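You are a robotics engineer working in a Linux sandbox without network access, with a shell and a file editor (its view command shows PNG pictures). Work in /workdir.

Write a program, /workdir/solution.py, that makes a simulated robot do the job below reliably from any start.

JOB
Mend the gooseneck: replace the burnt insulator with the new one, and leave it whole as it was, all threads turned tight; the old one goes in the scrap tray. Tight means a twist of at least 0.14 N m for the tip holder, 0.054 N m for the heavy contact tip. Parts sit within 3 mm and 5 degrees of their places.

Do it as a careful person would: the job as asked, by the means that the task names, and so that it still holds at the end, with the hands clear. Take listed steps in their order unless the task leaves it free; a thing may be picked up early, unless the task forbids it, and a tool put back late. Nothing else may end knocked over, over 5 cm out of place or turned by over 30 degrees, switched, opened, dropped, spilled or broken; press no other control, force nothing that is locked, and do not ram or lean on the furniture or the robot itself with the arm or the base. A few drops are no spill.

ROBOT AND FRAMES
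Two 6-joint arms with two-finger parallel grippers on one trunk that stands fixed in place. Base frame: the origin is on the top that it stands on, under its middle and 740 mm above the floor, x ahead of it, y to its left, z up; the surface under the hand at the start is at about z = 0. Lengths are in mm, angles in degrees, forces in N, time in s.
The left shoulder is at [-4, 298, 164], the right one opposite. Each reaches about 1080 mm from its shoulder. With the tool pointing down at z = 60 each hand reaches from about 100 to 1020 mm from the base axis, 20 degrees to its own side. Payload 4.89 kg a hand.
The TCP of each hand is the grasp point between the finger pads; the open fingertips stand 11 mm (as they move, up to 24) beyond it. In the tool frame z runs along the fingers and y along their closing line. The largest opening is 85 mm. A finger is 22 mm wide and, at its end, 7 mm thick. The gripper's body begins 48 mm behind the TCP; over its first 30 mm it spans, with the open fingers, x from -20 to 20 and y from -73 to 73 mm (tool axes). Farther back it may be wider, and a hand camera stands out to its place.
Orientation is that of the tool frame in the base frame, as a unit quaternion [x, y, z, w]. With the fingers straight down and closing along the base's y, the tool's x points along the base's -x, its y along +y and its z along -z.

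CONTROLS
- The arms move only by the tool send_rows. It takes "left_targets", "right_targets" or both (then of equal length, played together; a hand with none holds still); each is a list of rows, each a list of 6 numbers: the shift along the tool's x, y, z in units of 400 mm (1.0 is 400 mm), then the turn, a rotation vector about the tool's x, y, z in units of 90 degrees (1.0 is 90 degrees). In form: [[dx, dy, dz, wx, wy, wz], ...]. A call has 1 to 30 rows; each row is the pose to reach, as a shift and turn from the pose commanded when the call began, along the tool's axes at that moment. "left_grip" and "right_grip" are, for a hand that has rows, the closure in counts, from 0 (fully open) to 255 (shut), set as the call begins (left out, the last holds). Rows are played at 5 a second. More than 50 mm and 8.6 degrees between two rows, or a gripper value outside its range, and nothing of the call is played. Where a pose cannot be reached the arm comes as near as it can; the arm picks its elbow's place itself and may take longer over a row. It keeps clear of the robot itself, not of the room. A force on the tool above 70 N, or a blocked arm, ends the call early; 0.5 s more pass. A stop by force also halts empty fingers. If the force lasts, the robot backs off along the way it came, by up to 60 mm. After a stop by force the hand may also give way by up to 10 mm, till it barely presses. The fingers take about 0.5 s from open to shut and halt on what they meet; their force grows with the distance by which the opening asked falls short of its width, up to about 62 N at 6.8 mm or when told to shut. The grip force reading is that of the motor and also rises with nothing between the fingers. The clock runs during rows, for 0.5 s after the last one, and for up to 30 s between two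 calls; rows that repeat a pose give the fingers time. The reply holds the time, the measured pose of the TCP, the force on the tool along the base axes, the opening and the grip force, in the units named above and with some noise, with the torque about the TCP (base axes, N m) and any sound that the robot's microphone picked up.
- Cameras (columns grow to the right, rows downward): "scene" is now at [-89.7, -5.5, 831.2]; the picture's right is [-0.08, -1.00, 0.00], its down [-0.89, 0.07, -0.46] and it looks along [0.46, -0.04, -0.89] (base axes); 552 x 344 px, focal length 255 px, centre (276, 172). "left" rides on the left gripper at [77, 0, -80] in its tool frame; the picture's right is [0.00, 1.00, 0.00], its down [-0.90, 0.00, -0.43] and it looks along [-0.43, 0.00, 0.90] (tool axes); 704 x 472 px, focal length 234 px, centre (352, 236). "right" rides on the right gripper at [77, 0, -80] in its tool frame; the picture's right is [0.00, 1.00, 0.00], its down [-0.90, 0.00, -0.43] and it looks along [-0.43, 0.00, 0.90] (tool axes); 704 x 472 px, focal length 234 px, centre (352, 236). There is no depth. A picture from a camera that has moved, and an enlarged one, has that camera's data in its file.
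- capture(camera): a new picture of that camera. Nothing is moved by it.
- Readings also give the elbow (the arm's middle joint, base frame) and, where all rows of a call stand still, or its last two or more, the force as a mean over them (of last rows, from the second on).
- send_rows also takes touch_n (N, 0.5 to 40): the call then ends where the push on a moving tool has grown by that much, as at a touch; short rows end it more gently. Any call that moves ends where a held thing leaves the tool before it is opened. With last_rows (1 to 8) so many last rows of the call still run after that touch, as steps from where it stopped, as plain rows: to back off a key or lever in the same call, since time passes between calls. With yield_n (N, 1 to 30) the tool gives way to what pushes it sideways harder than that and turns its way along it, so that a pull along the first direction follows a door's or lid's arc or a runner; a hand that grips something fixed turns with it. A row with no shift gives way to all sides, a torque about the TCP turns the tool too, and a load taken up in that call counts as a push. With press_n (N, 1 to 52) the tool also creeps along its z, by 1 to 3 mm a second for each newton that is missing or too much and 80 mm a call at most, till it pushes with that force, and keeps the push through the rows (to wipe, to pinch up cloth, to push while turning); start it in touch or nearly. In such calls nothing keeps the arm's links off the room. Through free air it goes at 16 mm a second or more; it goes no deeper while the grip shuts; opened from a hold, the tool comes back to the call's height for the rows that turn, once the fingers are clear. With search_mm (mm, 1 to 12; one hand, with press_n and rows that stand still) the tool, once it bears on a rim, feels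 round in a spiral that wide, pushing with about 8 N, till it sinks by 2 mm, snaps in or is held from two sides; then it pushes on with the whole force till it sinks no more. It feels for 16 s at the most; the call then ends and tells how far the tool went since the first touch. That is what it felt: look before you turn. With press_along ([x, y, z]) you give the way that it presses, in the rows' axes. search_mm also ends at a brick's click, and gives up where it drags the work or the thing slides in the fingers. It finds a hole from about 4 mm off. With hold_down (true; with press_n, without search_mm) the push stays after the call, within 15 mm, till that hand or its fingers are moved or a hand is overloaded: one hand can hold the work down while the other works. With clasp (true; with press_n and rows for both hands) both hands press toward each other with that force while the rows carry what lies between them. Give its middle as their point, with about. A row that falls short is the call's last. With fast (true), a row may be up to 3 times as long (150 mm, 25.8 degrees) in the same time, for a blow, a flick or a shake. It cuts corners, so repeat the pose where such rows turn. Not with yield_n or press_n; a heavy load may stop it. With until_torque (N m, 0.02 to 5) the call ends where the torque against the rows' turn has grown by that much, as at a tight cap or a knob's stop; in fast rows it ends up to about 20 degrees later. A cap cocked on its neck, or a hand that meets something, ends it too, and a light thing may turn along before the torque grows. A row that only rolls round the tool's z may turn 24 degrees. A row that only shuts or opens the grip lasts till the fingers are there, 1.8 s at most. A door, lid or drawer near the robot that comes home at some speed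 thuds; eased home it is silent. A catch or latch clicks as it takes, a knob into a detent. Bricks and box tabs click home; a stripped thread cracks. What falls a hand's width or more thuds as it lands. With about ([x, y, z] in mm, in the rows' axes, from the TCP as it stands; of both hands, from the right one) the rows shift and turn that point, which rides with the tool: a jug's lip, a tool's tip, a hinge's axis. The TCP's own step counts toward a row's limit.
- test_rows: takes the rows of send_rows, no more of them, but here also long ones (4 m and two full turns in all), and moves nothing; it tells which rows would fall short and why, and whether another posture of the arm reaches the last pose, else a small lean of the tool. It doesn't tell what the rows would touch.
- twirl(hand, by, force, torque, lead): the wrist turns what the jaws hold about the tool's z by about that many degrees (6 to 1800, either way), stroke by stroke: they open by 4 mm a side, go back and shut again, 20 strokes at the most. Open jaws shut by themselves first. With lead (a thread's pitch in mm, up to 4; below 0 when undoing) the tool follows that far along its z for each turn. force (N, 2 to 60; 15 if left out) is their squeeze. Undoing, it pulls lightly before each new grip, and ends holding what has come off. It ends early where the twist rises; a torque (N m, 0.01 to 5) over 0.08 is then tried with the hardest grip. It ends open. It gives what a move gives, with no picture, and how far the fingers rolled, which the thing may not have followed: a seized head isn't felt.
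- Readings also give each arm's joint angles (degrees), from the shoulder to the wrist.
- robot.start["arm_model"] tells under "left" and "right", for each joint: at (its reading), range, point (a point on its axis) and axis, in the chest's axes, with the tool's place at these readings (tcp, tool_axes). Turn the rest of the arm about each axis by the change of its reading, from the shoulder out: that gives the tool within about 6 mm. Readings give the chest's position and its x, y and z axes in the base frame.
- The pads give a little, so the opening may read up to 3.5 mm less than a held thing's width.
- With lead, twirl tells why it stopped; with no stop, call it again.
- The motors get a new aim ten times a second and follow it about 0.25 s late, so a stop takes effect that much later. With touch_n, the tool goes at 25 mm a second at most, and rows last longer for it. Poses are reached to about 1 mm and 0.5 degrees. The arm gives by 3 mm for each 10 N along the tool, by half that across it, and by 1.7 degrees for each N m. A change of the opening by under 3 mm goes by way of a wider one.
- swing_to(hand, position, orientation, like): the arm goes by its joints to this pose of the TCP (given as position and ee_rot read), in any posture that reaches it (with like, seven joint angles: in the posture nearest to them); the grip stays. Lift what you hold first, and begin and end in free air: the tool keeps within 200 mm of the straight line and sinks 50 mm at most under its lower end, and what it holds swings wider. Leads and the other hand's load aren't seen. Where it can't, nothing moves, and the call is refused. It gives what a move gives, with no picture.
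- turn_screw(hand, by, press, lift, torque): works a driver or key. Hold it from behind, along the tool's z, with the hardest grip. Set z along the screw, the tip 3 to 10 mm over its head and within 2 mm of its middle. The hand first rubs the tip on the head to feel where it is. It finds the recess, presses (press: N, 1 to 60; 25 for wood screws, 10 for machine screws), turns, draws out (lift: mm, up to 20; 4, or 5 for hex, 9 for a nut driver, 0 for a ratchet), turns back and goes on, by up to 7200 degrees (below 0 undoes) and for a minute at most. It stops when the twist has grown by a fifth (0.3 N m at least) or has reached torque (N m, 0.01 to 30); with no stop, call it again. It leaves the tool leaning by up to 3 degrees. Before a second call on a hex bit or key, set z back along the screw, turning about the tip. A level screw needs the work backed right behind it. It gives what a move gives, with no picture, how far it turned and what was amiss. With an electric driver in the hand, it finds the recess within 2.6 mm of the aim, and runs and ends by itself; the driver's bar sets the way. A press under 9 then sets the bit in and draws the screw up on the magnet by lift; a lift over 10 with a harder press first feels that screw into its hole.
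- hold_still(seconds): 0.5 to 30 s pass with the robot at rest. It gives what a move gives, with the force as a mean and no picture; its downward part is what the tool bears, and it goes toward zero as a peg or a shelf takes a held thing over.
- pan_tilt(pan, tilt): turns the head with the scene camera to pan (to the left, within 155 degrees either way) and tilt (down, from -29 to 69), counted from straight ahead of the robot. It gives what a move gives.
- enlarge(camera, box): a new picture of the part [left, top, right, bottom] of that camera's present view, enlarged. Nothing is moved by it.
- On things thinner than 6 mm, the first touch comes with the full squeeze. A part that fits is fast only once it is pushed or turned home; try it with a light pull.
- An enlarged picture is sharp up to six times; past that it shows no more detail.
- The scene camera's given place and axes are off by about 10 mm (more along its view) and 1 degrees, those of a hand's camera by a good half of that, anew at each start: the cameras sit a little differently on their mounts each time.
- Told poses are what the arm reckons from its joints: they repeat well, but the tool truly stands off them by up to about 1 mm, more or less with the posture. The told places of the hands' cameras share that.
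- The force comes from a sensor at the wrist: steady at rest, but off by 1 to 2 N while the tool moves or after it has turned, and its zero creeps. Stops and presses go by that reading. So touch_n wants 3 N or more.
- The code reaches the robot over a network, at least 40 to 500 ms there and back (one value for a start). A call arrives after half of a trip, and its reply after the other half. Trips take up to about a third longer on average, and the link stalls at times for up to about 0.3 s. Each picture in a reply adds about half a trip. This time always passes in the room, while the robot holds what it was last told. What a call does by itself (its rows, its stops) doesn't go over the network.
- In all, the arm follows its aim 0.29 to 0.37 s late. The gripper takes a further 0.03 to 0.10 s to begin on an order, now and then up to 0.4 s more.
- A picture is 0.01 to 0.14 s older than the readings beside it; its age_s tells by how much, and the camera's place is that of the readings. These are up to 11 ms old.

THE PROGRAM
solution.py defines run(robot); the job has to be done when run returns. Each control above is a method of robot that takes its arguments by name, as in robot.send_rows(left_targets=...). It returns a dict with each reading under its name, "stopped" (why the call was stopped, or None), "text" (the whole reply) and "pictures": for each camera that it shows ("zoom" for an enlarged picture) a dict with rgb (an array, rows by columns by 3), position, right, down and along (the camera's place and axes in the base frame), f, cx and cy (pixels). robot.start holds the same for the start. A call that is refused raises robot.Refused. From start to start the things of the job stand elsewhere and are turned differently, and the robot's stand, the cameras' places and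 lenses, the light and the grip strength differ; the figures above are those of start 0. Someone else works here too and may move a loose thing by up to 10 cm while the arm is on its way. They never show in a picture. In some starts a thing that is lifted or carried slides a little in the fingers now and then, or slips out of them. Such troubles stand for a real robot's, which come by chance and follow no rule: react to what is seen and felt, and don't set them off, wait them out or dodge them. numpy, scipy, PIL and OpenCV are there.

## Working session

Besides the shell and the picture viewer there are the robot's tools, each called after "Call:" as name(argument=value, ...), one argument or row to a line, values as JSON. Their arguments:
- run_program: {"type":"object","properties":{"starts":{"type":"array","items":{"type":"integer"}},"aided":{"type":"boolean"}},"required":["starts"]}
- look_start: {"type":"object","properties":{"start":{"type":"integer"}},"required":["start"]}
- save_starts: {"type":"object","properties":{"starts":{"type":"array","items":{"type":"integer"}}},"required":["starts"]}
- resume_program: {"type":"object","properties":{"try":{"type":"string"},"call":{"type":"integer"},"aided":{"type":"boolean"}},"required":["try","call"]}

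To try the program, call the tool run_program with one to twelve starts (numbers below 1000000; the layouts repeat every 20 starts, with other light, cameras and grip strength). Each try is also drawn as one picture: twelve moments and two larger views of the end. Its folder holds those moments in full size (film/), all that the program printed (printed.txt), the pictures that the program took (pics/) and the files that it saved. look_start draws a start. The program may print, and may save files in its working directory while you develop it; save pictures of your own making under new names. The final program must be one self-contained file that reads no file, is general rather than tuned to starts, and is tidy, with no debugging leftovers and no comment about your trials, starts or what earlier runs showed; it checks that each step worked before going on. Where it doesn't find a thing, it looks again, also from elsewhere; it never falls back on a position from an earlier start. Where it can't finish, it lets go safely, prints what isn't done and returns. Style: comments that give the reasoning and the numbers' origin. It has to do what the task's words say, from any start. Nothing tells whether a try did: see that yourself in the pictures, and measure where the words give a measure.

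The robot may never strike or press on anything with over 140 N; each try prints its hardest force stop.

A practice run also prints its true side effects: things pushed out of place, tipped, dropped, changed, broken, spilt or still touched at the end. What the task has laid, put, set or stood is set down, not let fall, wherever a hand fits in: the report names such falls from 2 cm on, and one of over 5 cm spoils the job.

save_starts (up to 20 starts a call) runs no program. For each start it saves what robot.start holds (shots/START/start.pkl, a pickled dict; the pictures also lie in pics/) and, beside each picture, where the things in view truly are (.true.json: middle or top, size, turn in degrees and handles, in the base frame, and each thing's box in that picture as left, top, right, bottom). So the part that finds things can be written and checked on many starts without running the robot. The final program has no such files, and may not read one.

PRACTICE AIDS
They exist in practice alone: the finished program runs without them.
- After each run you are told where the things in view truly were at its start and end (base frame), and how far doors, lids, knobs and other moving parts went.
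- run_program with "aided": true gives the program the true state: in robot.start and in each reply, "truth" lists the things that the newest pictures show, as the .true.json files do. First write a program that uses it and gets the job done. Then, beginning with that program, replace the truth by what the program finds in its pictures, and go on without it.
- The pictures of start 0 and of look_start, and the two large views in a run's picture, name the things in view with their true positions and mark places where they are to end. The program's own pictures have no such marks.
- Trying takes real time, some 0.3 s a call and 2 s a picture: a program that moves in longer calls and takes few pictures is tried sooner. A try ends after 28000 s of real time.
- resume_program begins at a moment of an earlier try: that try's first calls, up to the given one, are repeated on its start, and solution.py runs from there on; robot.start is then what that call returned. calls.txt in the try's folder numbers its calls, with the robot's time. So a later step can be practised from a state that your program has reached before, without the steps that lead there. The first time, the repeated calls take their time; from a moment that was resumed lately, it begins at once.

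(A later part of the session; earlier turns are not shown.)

Call:
run_program(
  starts=[100,101,102,103,104,105,106,107,108,109,110,111],
  aided=false,
)

```text
start 100: the program ran to its end; ended at 561 s after 405 calls; force stops 0; side effects: none; picture: runs/022_start100/film.png
truly, at the start (base frame, mm): new insulator middle [387.0, -167.0, 16.0], turned -149.0 degrees; nozzle seat ring middle [300.0, -100.0, 101.0], turned -90.0 degrees; heavy contact tip middle [300.0, -100.0, 159.0], turned -90.0 degrees; long nozzle middle [300.0, -100.0, 142.0], turned -90.0 degrees; burnt insulator middle [300.0, -100.0, 101.0], turned -90.0 degrees; neck scrap top [300.0, 40.0, 4.0], turned -90.0 degrees; leaflet middle [593.0, -201.0, 133.0], turned -98.0 degrees; parts board middle [325.0, -250.0, 7.0], turned -90.0 degrees; knurled nut middle [500.0, 195.0, 8.0], turned -90.0 degrees; rubber spacer middle [445.0, 195.0, 6.0], turned -90.0 degrees; knurled nut middle [500.0, 250.0, 8.0], turned -90.0 degrees; rubber spacer middle [445.0, 250.0, 6.0], turned -90.0 degrees; scrap tray middle [300.0, 40.0, 13.0], turned -90.0 degrees; knurled nut middle [500.0, 305.0, 8.0], turned -90.0 degrees; rubber spacer middle [445.0, 305.0, 6.0], turned -90.0 degrees
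truly, at the end (base frame, mm): new insulator middle [300.0, -100.0, 101.0], turned 122.0 degrees; nozzle seat ring middle [300.0, -101.0, 101.0], turned -104.0 degrees; heavy contact tip middle [300.0, -100.0, 159.0], turned 22.0 degrees; long nozzle middle [301.0, -100.0, 142.0], turned -92.0 degrees; burnt insulator middle [300.0, 36.0, 20.0], turned -90.0 degrees; neck scrap top [300.0, 40.0, 4.0], turned -90.0 degrees; scrap tray middle [300.0, 40.0, 13.0], turned -90.0 degrees; parts board middle [325.0, -250.0, 7.0], turned -90.0 degrees; leaflet middle [593.0, -201.0, 133.0], turned -98.0 degrees
The gooseneck is mended and the burnt insulator is in the scrap tray.

start 101: the program ran to its end; ended at 609 s after 405 calls; force stops 0; side effects: none; picture: runs/022_start101/film.png
truly, at the start (base frame, mm): new insulator middle [234.0, -246.0, 29.0], turned 125.0 degrees; nozzle seat ring middle [300.0, -50.0, 101.0], turned -90.0 degrees; heavy contact tip middle [300.0, -50.0, 159.0], turned -90.0 degrees; long nozzle middle [300.0, -50.0, 142.0], turned -90.0 degrees; burnt insulator middle [300.0, -50.0, 101.0], turned -90.0 degrees; neck scrap top [300.0, 90.0, 4.0], turned -90.0 degrees; leaflet middle [584.0, -35.0, 133.0], turned -82.0 degrees
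truly, at the end (base frame, mm): new insulator middle [300.0, -50.0, 101.0], turned 145.0 degrees; nozzle seat ring middle [300.0, -50.0, 101.0], turned 171.0 degrees; heavy contact tip middle [300.0, -50.0, 159.0], turned 26.0 degrees; long nozzle middle [300.0, -50.0, 142.0], turned -88.0 degrees; burnt insulator middle [301.0, 89.0, 20.0], turned -90.0 degrees; neck scrap top [300.0, 90.0, 4.0], turned -90.0 degrees; scrap tray middle [300.0, 90.0, 13.0], turned -90.0 degrees; parts board middle [286.0, -206.0, 7.0], turned -90.0 degrees; leaflet middle [584.0, -35.0, 133.0], turned -82.0 degrees
The gooseneck is mended and the burnt insulator is in the scrap tray.

start 102: the program ran to its end; ended at 558 s after 404 calls; force stops 0; side effects: none; picture: runs/022_start102/film.png
truly, at the start (base frame, mm): new insulator middle [262.0, -64.0, 26.0], turned -1.0 degrees; nozzle seat ring middle [250.0, -100.0, 101.0], turned -90.0 degrees; long nozzle middle [250.0, -100.0, 142.0], turned -90.0 degrees; burnt insulator middle [250.0, -100.0, 101.0], turned -90.0 degrees; neck scrap top [250.0, 40.0, 4.0], turned -90.0 degrees; leaflet middle [493.0, -140.0, 133.0], turned -92.0 degrees; knurled nut middle [450.0, 195.0, 8.0], turned -90.0 degrees; rubber spacer middle [395.0, 195.0, 6.0], turned -90.0 degrees; knurled nut middle [450.0, 250.0, 8.0], turned -90.0 degrees; rubber spacer middle [395.0, 250.0, 6.0], turned -90.0 degrees
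truly, at the end (base frame, mm): new insulator middle [250.0, -100.0, 101.0], turned 86.0 degrees; nozzle seat ring middle [251.0, -100.0, 101.0], turned -96.0 degrees; heavy contact tip middle [250.0, -100.0, 159.0], turned 17.0 degrees; long nozzle middle [251.0, -100.0, 142.0], turned -76.0 degrees; burnt insulator middle [251.0, 39.0, 20.0], turned -79.0 degrees; neck scrap top [250.0, 40.0, 4.0], turned -90.0 degrees; leaflet middle [493.0, -140.0, 133.0], turned -92.0 degrees; scrap tray middle [250.0, 40.0, 13.0], turned -90.0 degrees; parts board middle [275.0, -250.0, 7.0], turned -90.0 degrees
The gooseneck is mended and the burnt insulator is in the scrap tray.

start 103: the program ran to its end; ended at 708 s after 409 calls; force stops 0; side effects: none; picture: runs/022_start103/film.png
truly, at the start (base frame, mm): new insulator middle [244.0, -8.0, 16.0], turned 122.0 degrees; nozzle seat ring middle [300.0, -50.0, 101.0], turned -90.0 degrees; long nozzle middle [300.0, -50.0, 142.0], turned -90.0 degrees; burnt insulator middle [300.0, -50.0, 101.0], turned -90.0 degrees; neck scrap top [300.0, 90.0, 4.0], turned -90.0 degrees; leaflet middle [583.0, -94.0, 133.0], turned -82.0 degrees; knurled nut middle [500.0, 245.0, 8.0], turned -90.0 degrees; knurled nut middle [500.0, 300.0, 8.0], turned -90.0 degrees; rubber spacer middle [445.0, 245.0, 6.0], turned -90.0 degrees; rubber spacer middle [445.0, 300.0, 6.0], turned -90.0 degrees; knurled nut middle [500.0, 355.0, 8.0], turned -90.0 degrees; rubber spacer middle [445.0, 355.0, 6.0], turned -90.0 degrees; knurled nut middle [500.0, 410.0, 8.0], turned -90.0 degrees; rubber spacer middle [445.0, 410.0, 6.0], turned -90.0 degrees; parts board middle [325.0, -200.0, 7.0], turned -90.0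 degrees; fan guard middle [315.0, 325.0, 9.0], turned -90.0 degrees
truly, at the end (base frame, mm): new insulator middle [301.0, -50.0, 101.0], turned 118.0 degrees; nozzle seat ring middle [301.0, -50.0, 101.0], turned -99.0 degrees; heavy contact tip middle [300.0, -50.0, 159.0], turned 25.0 degrees; long nozzle middle [301.0, -50.0, 142.0], turned -88.0 degrees; burnt insulator middle [301.0, 89.0, 20.0], turned -89.0 degrees; neck scrap top [300.0, 90.0, 4.0], turned -90.0 degrees; scrap tray middle [300.0, 90.0, 13.0], turned -90.0 degrees; parts board middle [325.0, -200.0, 7.0], turned -90.0 degrees; leaflet middle [583.0, -94.0, 133.0], turned -82.0 degrees
The gooseneck is mended and the burnt insulator is in the scrap tray.

start 104: the program ran to its end; ended at 588 s after 406 calls; force stops 0; side effects: none; picture: runs/022_start104/film.png
truly, at the start (base frame, mm): new insulator middle [147.0, -195.0, 16.0], turned -27.0 degrees; nozzle seat ring middle [250.0, -150.0, 101.0], turned -90.0 degrees; heavy contact tip middle [250.0, -150.0, 159.0], turned -90.0 degrees; long nozzle middle [250.0, -150.0, 142.0], turned -90.0 degrees; burnt insulator middle [250.0, -150.0, 101.0], turned -90.0 degrees; neck scrap top [250.0, -10.0, 4.0], turned -90.0 degrees; leaflet middle [502.0, -114.0, 133.0], turned -90.0 degrees
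truly, at the end (base frame, mm): new insulator middle [250.0, -150.0, 101.0], turned -13.0 degrees; nozzle seat ring middle [250.0, -150.0, 101.0], turned 171.0 degrees; heavy contact tip middle [250.0, -150.0, 159.0], turned 16.0 degrees; long nozzle middle [251.0, -150.0, 142.0], turned -80.0 degrees; burnt insulator middle [251.0, -11.0, 20.0], turned -78.0 degrees; neck scrap top [250.0, -10.0, 4.0], turned -90.0 degrees; leaflet middle [502.0, -114.0, 133.0], turned -90.0 degrees; scrap tray middle [250.0, -10.0, 13.0], turned -90.0 degrees; parts board middle [275.0, -300.0, 7.0], turned -90.0 degrees
The gooseneck is mended and the burnt insulator is in the scrap tray.

start 105: the program ran to its end; ended at 611 s after 406 calls; force stops 0; side effects: none; picture: runs/022_start105/film.png
truly, at the start (base frame, mm): new insulator middle [303.0, -9.0, 24.0], turned -96.0 degrees; nozzle seat ring middle [300.0, -50.0, 101.0], turned -90.0 degrees; heavy contact tip middle [300.0, -50.0, 159.0], turned -90.0 degrees; long nozzle middle [300.0, -50.0, 142.0], turned -90.0 degrees; burnt insulator middle [300.0, -50.0, 101.0], turned -90.0 degrees; neck scrap top [300.0, 90.0, 4.0], turned -90.0 degrees; leaflet middle [552.0, -163.0, 133.0], turned -92.0 degrees; knurled nut middle [500.0, 245.0, 8.0], turned -90.0 degrees; rubber spacer middle [445.0, 245.0, 6.0], turned -90.0 degrees; scrap tray middle [300.0, 90.0, 13.0], turned -90.0 degrees; knurled nut middle [500.0, 300.0, 8.0], turned -90.0 degrees; rubber spacer middle [445.0, 300.0, 6.0], turned -90.0 degrees
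truly, at the end (base frame, mm): new insulator middle [301.0, -50.0, 101.0], turned 175.0 degrees; nozzle seat ring middle [301.0, -50.0, 101.0], turned -99.0 degrees; heavy contact tip middle [300.0, -50.0, 159.0], turned 28.0 degrees; long nozzle middle [301.0, -50.0, 142.0], turned -88.0 degrees; burnt insulator middle [301.0, 90.0, 20.0], turned -89.0 degrees; neck scrap top [300.0, 90.0, 4.0], turned -90.0 degrees; scrap tray middle [300.0, 90.0, 13.0], turned -90.0 degrees; parts board middle [325.0, -200.0, 7.0], turned -90.0 degrees; leaflet middle [552.0, -163.0, 133.0], turned -92.0 degrees
The gooseneck is mended and the burnt insulator is in the scrap tray.

start 106: the program ran to its end; ended at 575 s after 403 calls; force stops 0; side effects: none; picture: runs/022_start106/film.png
truly, at the start (base frame, mm): new insulator middle [306.0, -97.0, 24.0], turned 145.0 degrees; nozzle seat ring middle [300.0, -50.0, 101.0], turned -90.0 degrees; heavy contact tip middle [300.0, -50.0, 159.0], turned -90.0 degrees; long nozzle middle [300.0, -50.0, 142.0], turned -90.0 degrees; neck scrap top [300.0, 90.0, 4.0], turned -90.0 degrees; leaflet middle [584.0, -94.0, 133.0], turned -101.0 degrees
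truly, at the end (base frame, mm): new insulator middle [300.0, -50.0, 101.0], turned 67.0 degrees; nozzle seat ring middle [300.0, -50.0, 101.0], turned -100.0 degrees; heavy contact tip middle [300.0, -50.0, 159.0], turned 25.0 degrees; long nozzle middle [300.0, -50.0, 142.0], turned -88.0 degrees; burnt insulator middle [299.0, 89.0, 20.0], turned -90.0 degrees; neck scrap top [300.0, 90.0, 4.0], turned -90.0 degrees; scrap tray middle [300.0, 90.0, 13.0], turned -90.0 degrees; parts board middle [325.0, -200.0, 7.0], turned -90.0 degrees; leaflet middle [584.0, -94.0, 133.0], turned -101.0 degrees
The gooseneck is mended and the burnt insulator is in the scrap tray.

start 107: the program ran to its end; ended at 738 s after 413 calls; force stops 0; side effects: none; picture: runs/022_start107/film.png
truly, at the start (base frame, mm): new insulator middle [291.0, -97.0, 24.0], turned -74.0 degrees; nozzle seat ring middle [300.0, -50.0, 101.0], turned -90.0 degrees; heavy contact tip middle [300.0, -50.0, 159.0], turned -90.0 degrees; long nozzle middle [300.0, -50.0, 142.0], turned -90.0 degrees; burnt insulator middle [300.0, -50.0, 101.0], turned -90.0 degrees; neck scrap top [300.0, 90.0, 4.0], turned -90.0 degrees; leaflet middle [567.0, -98.0, 133.0], turned -78.0 degrees; scrap tray middle [300.0, 90.0, 13.0], turned -90.0 degrees
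truly, at the end (base frame, mm): new insulator middle [300.0, -50.0, 101.0], turned -145.0 degrees; nozzle seat ring middle [300.0, -51.0, 101.0], turned -102.0 degrees; heavy contact tip middle [300.0, -50.0, 159.0], turned 25.0 degrees; long nozzle middle [300.0, -50.0, 142.0], turned -75.0 degrees; burnt insulator middle [301.0, 89.0, 20.0], turned -90.0 degrees; neck scrap top [300.0, 90.0, 4.0], turned -90.0 degrees; scrap tray middle [300.0, 90.0, 13.0], turned -90.0 degrees; parts board middle [325.0, -200.0, 7.0], turned -90.0 degrees; leaflet middle [567.0, -98.0, 133.0], turned -78.0 degrees
The gooseneck is mended and the burnt insulator is in the scrap tray.

start 108: the program ran to its end; ended at 769 s after 547 calls; force stops 0; side effects: none; picture: runs/022_start108/film.png
truly, at the start (base frame, mm): new insulator middle [242.0, -62.0, 26.0], turned -97.0 degrees; nozzle seat ring middle [250.0, -100.0, 101.0], turned -90.0 degrees; long nozzle middle [250.0, -100.0, 142.0], turned -90.0 degrees; burnt insulator middle [250.0, -100.0, 101.0], turned -90.0 degrees; neck scrap top [250.0, 40.0, 4.0], turned -90.0 degrees; leaflet middle [546.0, -131.0, 133.0], turned -91.0 degrees; knurled nut middle [450.0, 195.0, 8.0], turned -90.0 degrees; rubber spacer middle [395.0, 195.0, 6.0], turned -90.0 degrees; knurled nut middle [450.0, 250.0, 8.0], turned -90.0 degrees; rubber spacer middle [395.0, 250.0, 6.0], turned -90.0 degrees; knurled nut middle [450.0, 305.0, 8.0], turned -90.0 degrees
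truly, at the end (base frame, mm): new insulator middle [250.0, -100.0, 101.0], turned -22.0 degrees; nozzle seat ring middle [250.0, -100.0, 101.0], turned -76.0 degrees; heavy contact tip middle [250.0, -100.0, 159.0], turned -160.0 degrees; long nozzle middle [250.0, -100.0, 142.0], turned -80.0 degrees; burnt insulator middle [251.0, 39.0, 20.0], turned -78.0 degrees; neck scrap top [250.0, 40.0, 4.0], turned -90.0 degrees; scrap tray middle [250.0, 40.0, 13.0], turned -90.0 degrees; parts board middle [275.0, -251.0, 7.0], turned -91.0 degrees; leaflet middle [546.0, -131.0, 133.0], turned -91.0 degrees
Setback: stopped in row 1 (left hand): the held thing left the tool; the commanded pose is now the measured one
Setback: the fingers missed the tip holder
The gooseneck is mended and the burnt insulator is in the scrap tray.

start 109: the program ran to its end; ended at 749 s after 515 calls; force stops 0; side effects: none; picture: runs/022_start109/film.png
truly, at the start (base frame, mm): new insulator middle [373.0, -135.0, 16.0], turned -157.0 degrees; nozzle seat ring middle [300.0, -150.0, 101.0], turned -90.0 degrees; heavy contact tip middle [300.0, -150.0, 159.0], turned -90.0 degrees; long nozzle middle [300.0, -150.0, 142.0], turned -90.0 degrees; burnt insulator middle [300.0, -150.0, 101.0], turned -90.0 degrees; neck scrap top [300.0, -10.0, 4.0], turned -90.0 degrees; leaflet middle [613.0, -173.0, 133.0], turned -94.0 degrees; knurled nut middle [500.0, 145.0, 8.0], turned -90.0 degrees; rubber spacer middle [445.0, 145.0, 6.0], turned -90.0 degrees; knurled nut middle [500.0, 200.0, 8.0], turned -90.0 degrees; scrap tray middle [300.0, -10.0, 13.0], turned -90.0 degrees; rubber spacer middle [445.0, 200.0, 6.0], turned -90.0 degrees; knurled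 nut middle [500.0, 255.0, 8.0], turned -90.0 degrees; rubber spacer middle [445.0, 255.0, 6.0], turned -90.0 degrees; parts board middle [325.0, -300.0, 7.0], turned -90.0 degrees
truly, at the end (base frame, mm): new insulator middle [300.0, -150.0, 101.0], turned -135.0 degrees; nozzle seat ring middle [300.0, -150.0, 101.0], turned -114.0 degrees; heavy contact tip middle [300.0, -150.0, 159.0], turned 139.0 degrees; long nozzle middle [301.0, -150.0, 142.0], turned -85.0 degrees; burnt insulator middle [300.0, -10.0, 20.0], turned -90.0 degrees; neck scrap top [300.0, -10.0, 4.0], turned -90.0 degrees; scrap tray middle [300.0, -10.0, 13.0], turned -90.0 degrees; parts board middle [325.0, -300.0, 7.0], turned -90.0 degrees; leaflet middle [613.0, -173.0, 133.0], turned -94.0 degrees
Setback: stopped in row 5 (left hand): the held thing left the tool; the commanded pose is now the measured one
The gooseneck is mended and the burnt insulator is in the scrap tray.

start 110: the program ran to its end; ended at 605 s after 412 calls; force stops 0; side effects: none; picture: runs/022_start110/film.png
truly, at the start (base frame, mm): new insulator middle [318.0, -98.0, 16.0], turned 41.0 degrees; nozzle seat ring middle [250.0, -100.0, 101.0], turned -90.0 degrees; long nozzle middle [250.0, -100.0, 142.0], turned -90.0 degrees; burnt insulator middle [250.0, -100.0, 101.0], turned -90.0 degrees; neck scrap top [250.0, 40.0, 4.0], turned -90.0 degrees; leaflet middle [540.0, -229.0, 133.0], turned -85.0 degrees; knurled nut middle [450.0, 195.0, 8.0], turned -90.0 degrees; rubber spacer middle [395.0, 195.0, 6.0], turned -90.0 degrees; knurled nut middle [450.0, 250.0, 8.0], turned -90.0 degrees; rubber spacer middle [395.0, 250.0, 6.0], turned -90.0 degrees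; scrap tray middle [250.0, 40.0, 13.0], turned -90.0 degrees; knurled nut middle [450.0, 305.0, 8.0], turned -90.0 degrees; rubber spacer middle [395.0, 305.0, 6.0], turned -90.0 degrees
truly, at the end (base frame, mm): new insulator middle [250.0, -100.0, 101.0], turned -11.0 degrees; nozzle seat ring middle [250.0, -100.0, 101.0], turned -96.0 degrees; heavy contact tip middle [250.0, -100.0, 159.0], turned 18.0 degrees; long nozzle middle [250.0, -100.0, 142.0], turned -77.0 degrees; burnt insulator middle [250.0, 40.0, 20.0], turned -78.0 degrees; neck scrap top [250.0, 40.0, 4.0], turned -90.0 degrees; scrap tray middle [250.0, 40.0, 13.0], turned -90.0 degrees; parts board middle [275.0, -250.0, 7.0], turned -90.0 degrees; leaflet middle [540.0, -229.0, 133.0], turned -85.0 degrees
The gooseneck is mended and the burnt insulator is in the scrap tray.

start 111: the program ran to its end; ended at 619 s after 405 calls; force stops 0; side effects: none; picture: runs/022_start111/film.png
truly, at the start (base frame, mm): new insulator middle [285.0, -57.0, 27.0], turned 41.0 degrees; nozzle seat ring middle [300.0, -100.0, 101.0], turned -90.0 degrees; heavy contact tip middle [300.0, -100.0, 159.0], turned -90.0 degrees; long nozzle middle [300.0, -100.0, 142.0], turned -90.0 degrees; burnt insulator middle [300.0, -100.0, 101.0], turned -90.0 degrees; neck scrap top [300.0, 40.0, 4.0], turned -90.0 degrees; leaflet middle [588.0, -101.0, 133.0], turned -88.0 degrees; knurled nut middle [500.0, 195.0, 8.0], turned -90.0 degrees; rubber spacer middle [445.0, 195.0, 6.0], turned -90.0 degrees; scrap tray middle [300.0, 40.0, 13.0], turned -90.0 degrees; knurled nut middle [500.0, 250.0, 8.0], turned -90.0 degrees; rubber spacer middle [445.0, 250.0, 6.0],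 turned -90.0 degrees
truly, at the end (base frame, mm): new insulator middle [300.0, -100.0, 101.0], turned 126.0 degrees; nozzle seat ring middle [300.0, -101.0, 101.0], turned -103.0 degrees; heavy contact tip middle [300.0, -100.0, 159.0], turned 21.0 degrees; long nozzle middle [301.0, -100.0, 142.0], turned -92.0 degrees; burnt insulator middle [300.0, 39.0, 20.0], turned -90.0 degrees; neck scrap top [300.0, 40.0, 4.0], turned -90.0 degrees; scrap tray middle [300.0, 40.0, 13.0], turned -90.0 degrees; parts board middle [325.0, -250.0, 7.0], turned -90.0 degrees; leaflet middle [588.0, -101.0, 133.0], turned -88.0 degrees
The gooseneck is mended and the burnt insulator is in the scrap tray.
```

View /workdir/runs/022_start108/film.png

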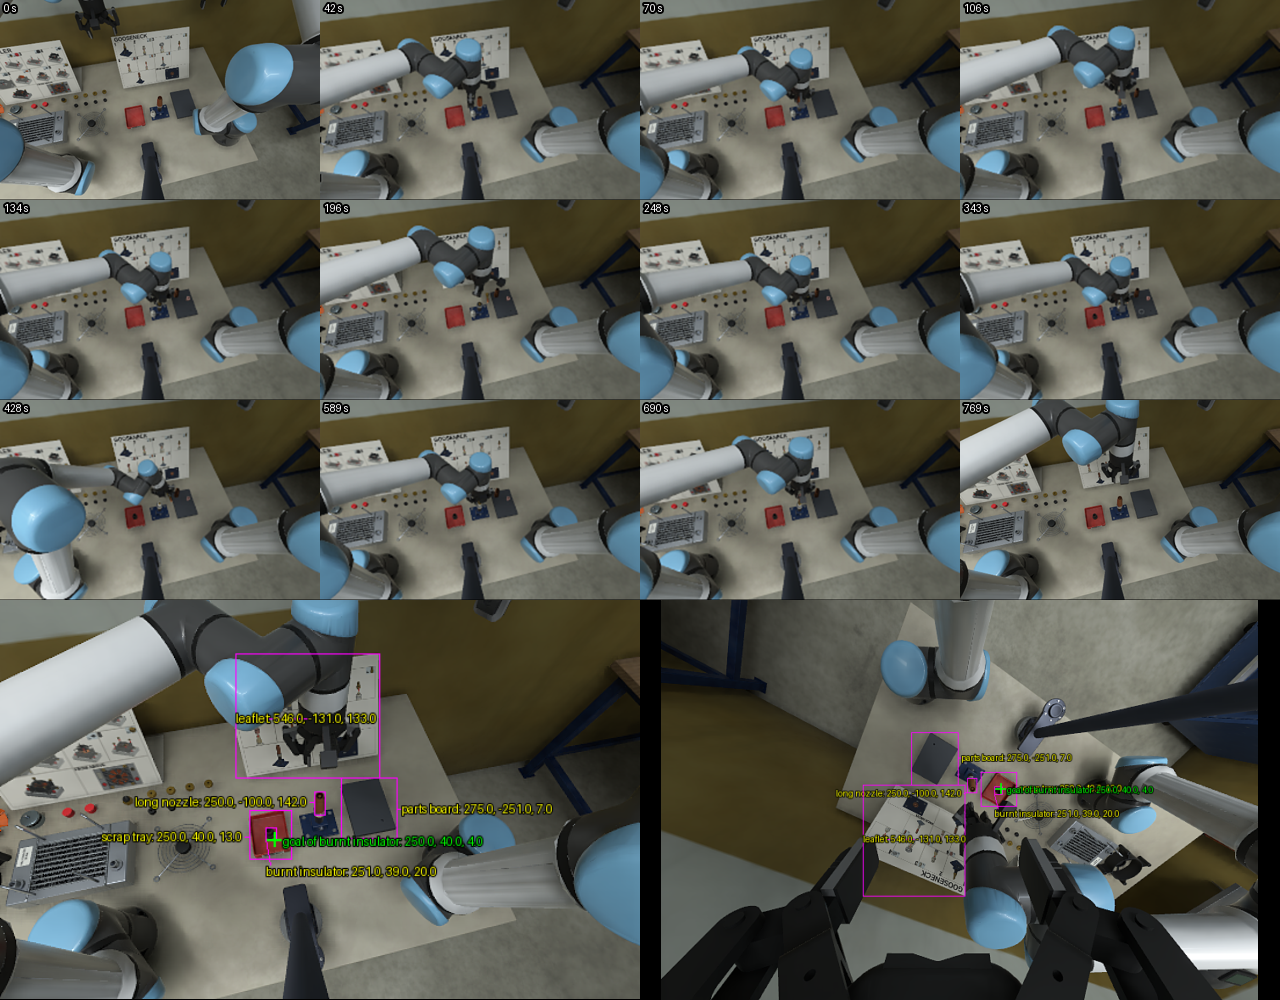

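```bash
cd /workdir; ls runs/022_start108 runs/022_start108/film; head -5 runs/022_start108/calls.txt; grep -n -i -E "left the tool|stopp" runs/022_start108/calls.txt | cut -c1-250 | head -40
```

```text
runs/022_start108:
calls.txt
film
film.png
pics
printed.txt
solution.py

runs/022_start108/film:
00_0s.png
01_42s.png
02_70s.png
03_106s.png
04_134s.png
05_196s.png
06_248s.png
07_343s.png
08_428s.png
09_589s.png
10_690s.png
11_769s.png
1 3.0 s send_rows
2 3.0 s test_rows
3 5.0 s send_rows
4 6.1 s hold_still
5 6.2 s enlarge
```

Call:
run_program(
  starts=[112,113,114,115,116,117,118,119,7132,52339,901128,333322],
  aided=false,
)

```text
start 112: the program ran to its end; ended at 737 s after 514 calls; force stops 0; side effects: none; picture: runs/023_start112/film.png
truly, at the start (base frame, mm): new insulator middle [264.0, -179.0, 13.0], turned -174.0 degrees; nozzle seat ring middle [300.0, -100.0, 101.0], turned -90.0 degrees; heavy contact tip middle [300.0, -100.0, 159.0], turned -90.0 degrees; long nozzle middle [300.0, -100.0, 142.0], turned -90.0 degrees; burnt insulator middle [300.0, -100.0, 101.0], turned -90.0 degrees; neck scrap top [300.0, 40.0, 4.0], turned -90.0 degrees; knurled nut middle [500.0, 195.0, 8.0], turned -90.0 degrees; rubber spacer middle [445.0, 195.0, 6.0], turned -90.0 degrees; leaflet middle [607.0, -189.0, 133.0], turned -93.0 degrees; scrap tray middle [300.0, 40.0, 13.0], turned -90.0 degrees; knurled nut middle [500.0, 250.0, 8.0], turned -90.0 degrees; rubber spacer middle [445.0, 250.0, 6.0], turned -90.0 degrees
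truly, at the end (base frame, mm): new insulator middle [300.0, -100.0, 101.0], turned 123.0 degrees; nozzle seat ring middle [300.0, -100.0, 101.0], turned -92.0 degrees; heavy contact tip middle [300.0, -100.0, 159.0], turned 21.0 degrees; long nozzle middle [300.0, -100.0, 142.0], turned -81.0 degrees; burnt insulator middle [299.0, 39.0, 20.0], turned -90.0 degrees; neck scrap top [300.0, 40.0, 4.0], turned -90.0 degrees; scrap tray middle [300.0, 40.0, 13.0], turned -90.0 degrees; parts board middle [222.0, -281.0, 7.0], turned -88.0 degrees; leaflet middle [607.0, -189.0, 133.0], turned -93.0 degrees
The gooseneck is mended and the burnt insulator is in the scrap tray.

start 113: the program ran to its end; ended at 620 s after 405 calls; force stops 0; side effects: none; picture: runs/023_start113/film.png
truly, at the start (base frame, mm): new insulator middle [355.0, -21.0, 16.0], turned 103.0 degrees; nozzle seat ring middle [300.0, -50.0, 101.0], turned -90.0 degrees; long nozzle middle [300.0, -50.0, 142.0], turned -90.0 degrees; burnt insulator middle [300.0, -50.0, 101.0], turned -90.0 degrees; neck scrap top [300.0, 90.0, 4.0], turned -90.0 degrees; leaflet middle [562.0, -34.0, 133.0], turned -80.0 degrees; knurled nut middle [500.0, 245.0, 8.0], turned -90.0 degrees; knurled nut middle [500.0, 300.0, 8.0], turned -90.0 degrees; rubber spacer middle [445.0, 245.0, 6.0], turned -90.0 degrees; rubber spacer middle [445.0, 300.0, 6.0], turned -90.0 degrees; knurled nut middle [500.0, 355.0, 8.0], turned -90.0 degrees; rubber spacer middle [445.0, 355.0, 6.0], turned -90.0 degrees; knurled nut middle [500.0, 410.0, 8.0], turned -90.0 degrees; parts board middle [325.0, -200.0, 7.0], turned -90.0 degrees; rubber spacer middle [445.0, 410.0, 6.0], turned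 -90.0 degrees
truly, at the end (base frame, mm): new insulator middle [300.0, -50.0, 101.0], turned 118.0 degrees; nozzle seat ring middle [300.0, -51.0, 101.0], turned -100.0 degrees; heavy contact tip middle [300.0, -50.0, 159.0], turned 25.0 degrees; long nozzle middle [300.0, -50.0, 142.0], turned -89.0 degrees; burnt insulator middle [300.0, 90.0, 20.0], turned -90.0 degrees; neck scrap top [300.0, 90.0, 4.0], turned -90.0 degrees; scrap tray middle [300.0, 90.0, 13.0], turned -90.0 degrees; leaflet middle [562.0, -34.0, 133.0], turned -80.0 degrees; parts board middle [325.0, -200.0, 7.0], turned -90.0 degrees
The gooseneck is mended and the burnt insulator is in the scrap tray.

start 114: the program ran to its end; ended at 978 s after 624 calls; force stops 0; side effects: none; picture: runs/023_start114/film.png
truly, at the start (base frame, mm): new insulator middle [207.0, -143.0, 16.0], turned -32.0 degrees; nozzle seat ring middle [300.0, -50.0, 101.0], turned -90.0 degrees; heavy contact tip middle [300.0, -50.0, 159.0], turned -90.0 degrees; long nozzle middle [300.0, -50.0, 142.0], turned -90.0 degrees; burnt insulator middle [300.0, -50.0, 101.0], turned -90.0 degrees; neck scrap top [300.0, 90.0, 4.0], turned -90.0 degrees; leaflet middle [615.0, -121.0, 133.0], turned -93.0 degrees
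truly, at the end (base frame, mm): new insulator middle [300.0, -50.0, 101.0], turned -17.0 degrees; nozzle seat ring middle [300.0, -50.0, 101.0], turned -100.0 degrees; heavy contact tip middle [300.0, -50.0, 159.0], turned 25.0 degrees; long nozzle middle [309.0, 97.0, 18.0], turned -170.0 degrees; burnt insulator middle [284.0, 88.0, 20.0], turned -95.0 degrees; neck scrap top [300.0, 90.0, 4.0], turned -90.0 degrees; scrap tray middle [300.0, 90.0, 13.0], turned -90.0 degrees; rubber spacer middle [445.0, 245.0, 6.0], turned -90.0 degrees; fan guard middle [315.0, 325.0, 9.0], turned -90.0 degrees; knurled nut middle [500.0, 245.0, 8.0], turned -90.0 degrees; rubber spacer middle [445.0, 300.0, 6.0], turned -90.0 degrees; knurled nut middle [500.0, 300.0, 8.0], turned -90.0 degrees; rubber spacer middle [445.0, 355.0, 6.0], turned -90.0 degrees; parts board middle [325.0, -200.0, 7.0], turned -90.0 degrees; knurled nut middle [500.0, 355.0, 8.0], turned -90.0 degrees; leaflet middle [615.0, -121.0, 133.0], turned -93.0 degrees
Setback: the new insulator is not where it was
Setback: stopped in row 4 (left hand): the held thing left the tool; the commanded pose is now the measured one
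Setback: there is no room to take the nozzle
Setback: there is no room to take the nozzle
Setback: there is no room to take the nozzle
Setback: there is no room to take the nozzle
Setback: there is no room to take the nozzle
Setback: there is no room to take the nozzle
Setback: there is no room to take the nozzle
Stopped: one step went wrong again and again. Not done: put on the nozzle; see that the burnt insulator is in the scrap tray

start 115: the program ran to its end; ended at 695 s after 406 calls; force stops 0; side effects: none; picture: runs/023_start115/film.png
truly, at the start (base frame, mm): new insulator middle [154.0, -161.0, 16.0], turned -168.0 degrees; nozzle seat ring middle [250.0, -50.0, 101.0], turned -90.0 degrees; long nozzle middle [250.0, -50.0, 142.0], turned -90.0 degrees; burnt insulator middle [250.0, -50.0, 101.0], turned -90.0 degrees; neck scrap top [250.0, 90.0, 4.0], turned -90.0 degrees; leaflet middle [514.0, -123.0, 133.0], turned -85.0 degrees; knurled nut middle [450.0, 245.0, 8.0], turned -90.0 degrees; rubber spacer middle [395.0, 245.0, 6.0], turned -90.0 degrees; knurled nut middle [450.0, 300.0, 8.0], turned -90.0 degrees; rubber spacer middle [395.0, 300.0, 6.0], turned -90.0 degrees
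truly, at the end (base frame, mm): new insulator middle [250.0, -50.0, 101.0], turned -159.0 degrees; nozzle seat ring middle [251.0, -50.0, 101.0], turned -104.0 degrees; heavy contact tip middle [250.0, -50.0, 159.0], turned 20.0 degrees; long nozzle middle [250.0, -50.0, 142.0], turned -93.0 degrees; burnt insulator middle [250.0, 87.0, 20.0], turned -90.0 degrees; neck scrap top [250.0, 90.0, 4.0], turned -90.0 degrees; scrap tray middle [250.0, 90.0, 13.0], turned -90.0 degrees; parts board middle [275.0, -200.0, 7.0], turned -90.0 degrees; leaflet middle [514.0, -123.0, 133.0], turned -85.0 degrees
The gooseneck is mended and the burnt insulator is in the scrap tray.

start 116: the program ran to its end; ended at 654 s after 430 calls; force stops 0; side effects: none; picture: runs/023_start116/film.png
truly, at the start (base frame, mm): new insulator middle [178.0, -62.0, 16.0], turned -34.0 degrees; nozzle seat ring middle [250.0, -100.0, 101.0], turned -90.0 degrees; long nozzle middle [250.0, -100.0, 142.0], turned -90.0 degrees; burnt insulator middle [250.0, -100.0, 101.0], turned -90.0 degrees; neck scrap top [250.0, 40.0, 4.0], turned -90.0 degrees; leaflet middle [535.0, -86.0, 133.0], turned -84.0 degrees; knurled nut middle [450.0, 195.0, 8.0], turned -90.0 degrees; rubber spacer middle [395.0, 195.0, 6.0], turned -90.0 degrees; knurled nut middle [450.0, 250.0, 8.0], turned -90.0 degrees
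truly, at the end (base frame, mm): new insulator middle [250.0, -100.0, 101.0], turned -25.0 degrees; nozzle seat ring middle [250.0, -100.0, 101.0], turned -94.0 degrees; heavy contact tip middle [250.0, -100.0, 159.0], turned 18.0 degrees; long nozzle middle [250.0, -100.0, 142.0], turned -69.0 degrees; burnt insulator middle [250.0, 41.0, 20.0], turned -80.0 degrees; neck scrap top [250.0, 40.0, 4.0], turned -90.0 degrees; scrap tray middle [250.0, 40.0, 13.0], turned -90.0 degrees; parts board middle [275.0, -250.0, 7.0], turned -90.0 degrees; leaflet middle [535.0, -86.0, 133.0], turned -84.0 degrees
Setback: the nozzle has slipped out of the fingers
The gooseneck is mended and the burnt insulator is in the scrap tray.

start 117: the program ran to its end; ended at 588 s after 412 calls; force stops 0; side effects: none; picture: runs/023_start117/film.png
truly, at the start (base frame, mm): new insulator middle [278.0, -139.0, 24.0], turned 51.0 degrees; nozzle seat ring middle [250.0, -100.0, 101.0], turned -90.0 degrees; heavy contact tip middle [250.0, -100.0, 159.0], turned -90.0 degrees; long nozzle middle [250.0, -100.0, 142.0], turned -90.0 degrees; burnt insulator middle [250.0, -100.0, 101.0], turned -90.0 degrees; neck scrap top [250.0, 40.0, 4.0], turned -90.0 degrees; leaflet middle [526.0, -95.0, 133.0], turned -100.0 degrees; knurled nut middle [450.0, 195.0, 8.0], turned -90.0 degrees
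truly, at the end (base frame, mm): new insulator middle [250.0, -100.0, 101.0], turned 70.0 degrees; nozzle seat ring middle [250.0, -100.0, 101.0], turned -95.0 degrees; heavy contact tip middle [250.0, -100.0, 159.0], turned 18.0 degrees; long nozzle middle [250.0, -100.0, 142.0], turned -76.0 degrees; burnt insulator middle [249.0, 40.0, 20.0], turned -79.0 degrees; neck scrap top [250.0, 40.0, 4.0], turned -90.0 degrees; scrap tray middle [250.0, 40.0, 13.0], turned -90.0 degrees; parts board middle [275.0, -250.0, 7.0], turned -90.0 degrees; leaflet middle [526.0, -95.0, 133.0], turned -100.0 degrees
The gooseneck is mended and the burnt insulator is in the scrap tray.

start 118: the program ran to its end; ended at 561 s after 411 calls; force stops 0; side effects: none; picture: runs/023_start118/film.png
truly, at the start (base frame, mm): new insulator middle [176.0, -144.0, 16.0], turned 68.0 degrees; nozzle seat ring middle [250.0, -100.0, 101.0], turned -90.0 degrees; long nozzle middle [250.0, -100.0, 142.0], turned -90.0 degrees; burnt insulator middle [250.0, -100.0, 101.0], turned -90.0 degrees; neck scrap top [250.0, 40.0, 4.0], turned -90.0 degrees; leaflet middle [541.0, -75.0, 133.0], turned -81.0 degrees; knurled nut middle [450.0, 195.0, 8.0], turned -90.0 degrees; rubber spacer middle [395.0, 195.0, 6.0], turned -90.0 degrees; knurled nut middle [450.0, 250.0, 8.0], turned -90.0 degrees
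truly, at the end (base frame, mm): new insulator middle [250.0, -100.0, 101.0], turned 78.0 degrees; nozzle seat ring middle [251.0, -100.0, 101.0], turned -95.0 degrees; heavy contact tip middle [250.0, -100.0, 159.0], turned 17.0 degrees; long nozzle middle [251.0, -100.0, 142.0], turned -75.0 degrees; burnt insulator middle [250.0, 39.0, 20.0], turned -79.0 degrees; neck scrap top [250.0, 40.0, 4.0], turned -90.0 degrees; scrap tray middle [250.0, 40.0, 13.0], turned -90.0 degrees; parts board middle [275.0, -250.0, 7.0], turned -90.0 degrees; leaflet middle [541.0, -75.0, 133.0], turned -81.0 degrees
The gooseneck is mended and the burnt insulator is in the scrap tray.

start 119: the program ran to its end; ended at 787 s after 622 calls; force stops 0; side effects: none; picture: runs/023_start119/film.png
truly, at the start (base frame, mm): new insulator middle [331.0, -174.0, 13.0], turned 70.0 degrees; long nozzle middle [250.0, -100.0, 142.0], turned -90.0 degrees; neck scrap top [250.0, 40.0, 4.0], turned -90.0 degrees; leaflet middle [545.0, -181.0, 133.0], turned -92.0 degrees; knurled nut middle [450.0, 195.0, 8.0], turned -90.0 degrees; rubber spacer middle [395.0, 195.0, 6.0], turned -90.0 degrees; knurled nut middle [450.0, 250.0, 8.0], turned -90.0 degrees
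truly, at the end (base frame, mm): new insulator middle [250.0, -100.0, 101.0], turned -1.0 degrees; nozzle seat ring middle [250.0, -101.0, 101.0], turned -96.0 degrees; heavy contact tip middle [250.0, -100.0, 159.0], turned -43.0 degrees; long nozzle middle [251.0, -100.0, 142.0], turned -77.0 degrees; burnt insulator middle [250.0, 40.0, 20.0], turned -79.0 degrees; neck scrap top [250.0, 40.0, 4.0], turned -90.0 degrees; scrap tray middle [250.0, 40.0, 13.0], turned -90.0 degrees; parts board middle [275.0, -250.0, 7.0], turned -90.0 degrees; leaflet middle [545.0, -181.0, 133.0], turned -92.0 degrees
Setback: stopped in row 5 (left hand): the held thing left the tool; the commanded pose is now the measured one
The gooseneck is mended and the burnt insulator is in the scrap tray.

start 7132: the program ran to its end; ended at 1250 s after 715 calls; force stops 0; side effects: none; picture: runs/023_start7132/film.png
truly, at the start (base frame, mm): new insulator middle [264.0, -179.0, 13.0], turned -174.0 degrees; nozzle seat ring middle [300.0, -100.0, 101.0], turned -90.0 degrees; heavy contact tip middle [300.0, -100.0, 159.0], turned -90.0 degrees; long nozzle middle [300.0, -100.0, 142.0], turned -90.0 degrees; burnt insulator middle [300.0, -100.0, 101.0], turned -90.0 degrees; neck scrap top [300.0, 40.0, 4.0], turned -90.0 degrees; leaflet middle [607.0, -190.0, 133.0], turned -93.0 degrees; knurled nut middle [500.0, 195.0, 8.0], turned -90.0 degrees; rubber spacer middle [445.0, 195.0, 6.0], turned -90.0 degrees; knurled nut middle [500.0, 250.0, 8.0], turned -90.0 degrees; rubber spacer middle [445.0, 250.0, 6.0], turned -90.0 degrees; scrap tray middle [300.0, 40.0, 13.0], turned -90.0 degrees
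truly, at the end (base frame, mm): new insulator middle [300.0, -100.0, 101.0], turned 132.0 degrees; nozzle seat ring middle [301.0, -100.0, 101.0], turned -84.0 degrees; heavy contact tip middle [300.0, -100.0, 159.0], turned 22.0 degrees; long nozzle middle [301.0, -100.0, 142.0], turned -81.0 degrees; burnt insulator middle [302.0, 39.0, 20.0], turned -90.0 degrees; neck scrap top [300.0, 40.0, 4.0], turned -90.0 degrees; scrap tray middle [300.0, 40.0, 13.0], turned -90.0 degrees; parts board middle [222.0, -281.0, 7.0], turned -88.0 degrees; leaflet middle [607.0, -190.0, 133.0], turned -93.0 degrees
Setback: the new insulator is not where it was
Setback: the new insulator is not where it was
The gooseneck is mended and the burnt insulator is in the scrap tray.

start 52339: the program ran to its end; ended at 745 s after 567 calls; force stops 0; side effects: none; picture: runs/023_start52339/film.png
truly, at the start (base frame, mm): new insulator middle [331.0, -174.0, 13.0], turned 70.0 degrees; nozzle seat ring middle [250.0, -100.0, 101.0], turned -90.0 degrees; heavy contact tip middle [250.0, -100.0, 159.0], turned -90.0 degrees; long nozzle middle [250.0, -100.0, 142.0], turned -90.0 degrees; burnt insulator middle [250.0, -100.0, 101.0], turned -90.0 degrees; neck scrap top [250.0, 40.0, 4.0], turned -90.0 degrees; leaflet middle [545.0, -181.0, 133.0], turned -92.0 degrees
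truly, at the end (base frame, mm): new insulator middle [250.0, -100.0, 101.0], turned -3.0 degrees; nozzle seat ring middle [250.0, -100.0, 101.0], turned -97.0 degrees; heavy contact tip middle [250.0, -100.0, 159.0], turned -42.0 degrees; long nozzle middle [251.0, -100.0, 142.0], turned -76.0 degrees; burnt insulator middle [250.0, 40.0, 20.0], turned -79.0 degrees; neck scrap top [250.0, 40.0, 4.0], turned -90.0 degrees; scrap tray middle [250.0, 40.0, 13.0], turned -90.0 degrees; parts board middle [275.0, -250.0, 7.0], turned -90.0 degrees; leaflet middle [545.0, -181.0, 133.0], turned -92.0 degrees
The gooseneck is mended and the burnt insulator is in the scrap tray.

start 901128: the program ran to its end; ended at 660 s after 441 calls; force stops 0; side effects: none; picture: runs/023_start901128/film.png
truly, at the start (base frame, mm): new insulator middle [242.0, -62.0, 26.0], turned -97.0 degrees; nozzle seat ring middle [250.0, -100.0, 101.0], turned -90.0 degrees; long nozzle middle [250.0, -100.0, 142.0], turned -90.0 degrees; burnt insulator middle [250.0, -100.0, 101.0], turned -90.0 degrees; neck scrap top [250.0, 40.0, 4.0], turned -90.0 degrees; leaflet middle [546.0, -131.0, 133.0], turned -91.0 degrees; knurled nut middle [450.0, 195.0, 8.0], turned -90.0 degrees; rubber spacer middle [395.0, 195.0, 6.0], turned -90.0 degrees; knurled nut middle [450.0, 250.0, 8.0], turned -90.0 degrees; rubber spacer middle [395.0, 250.0, 6.0], turned -90.0 degrees; knurled nut middle [450.0, 305.0, 8.0], turned -90.0 degrees; scrap tray middle [250.0, 40.0, 13.0], turned -90.0 degrees; rubber spacer middle [395.0, 305.0, 6.0], turned -90.0 degrees
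truly, at the end (base frame, mm): new insulator middle [250.0, -100.0, 101.0], turned 167.0 degrees; nozzle seat ring middle [250.0, -100.0, 101.0], turned -96.0 degrees; heavy contact tip middle [250.0, -100.0, 159.0], turned 19.0 degrees; long nozzle middle [250.0, -100.0, 142.0], turned -74.0 degrees; burnt insulator middle [251.0, 40.0, 20.0], turned -79.0 degrees; neck scrap top [250.0, 40.0, 4.0], turned -90.0 degrees; scrap tray middle [250.0, 40.0, 13.0], turned -90.0 degrees; parts board middle [275.0, -250.0, 7.0], turned -90.0 degrees; leaflet middle [546.0, -131.0, 133.0], turned -91.0 degrees
Setback: the gas diffuser is not where it was
The gooseneck is mended and the burnt insulator is in the scrap tray.

start 333322: the program ran to its end; ended at 617 s after 404 calls; force stops 0; side effects: none; picture: runs/023_start333322/film.png
truly, at the start (base frame, mm): new insulator middle [262.0, -64.0, 26.0], turned -1.0 degrees; nozzle seat ring middle [250.0, -100.0, 101.0], turned -90.0 degrees; long nozzle middle [250.0, -100.0, 142.0], turned -90.0 degrees; burnt insulator middle [250.0, -100.0, 101.0], turned -90.0 degrees; neck scrap top [250.0, 40.0, 4.0], turned -90.0 degrees; leaflet middle [493.0, -141.0, 133.0], turned -92.0 degrees
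truly, at the end (base frame, mm): new insulator middle [250.0, -100.0, 101.0], turned 82.0 degrees; nozzle seat ring middle [250.0, -100.0, 101.0], turned -176.0 degrees; heavy contact tip middle [250.0, -100.0, 159.0], turned 17.0 degrees; long nozzle middle [250.0, -100.0, 142.0], turned -76.0 degrees; burnt insulator middle [250.0, 39.0, 20.0], turned -79.0 degrees; neck scrap top [250.0, 40.0, 4.0], turned -90.0 degrees; leaflet middle [493.0, -141.0, 133.0], turned -92.0 degrees; scrap tray middle [250.0, 40.0, 13.0], turned -90.0 degrees; parts board middle [275.0, -250.0, 7.0], turned -90.0 degrees
The gooseneck is mended and the burnt insulator is in the scrap tray.
```

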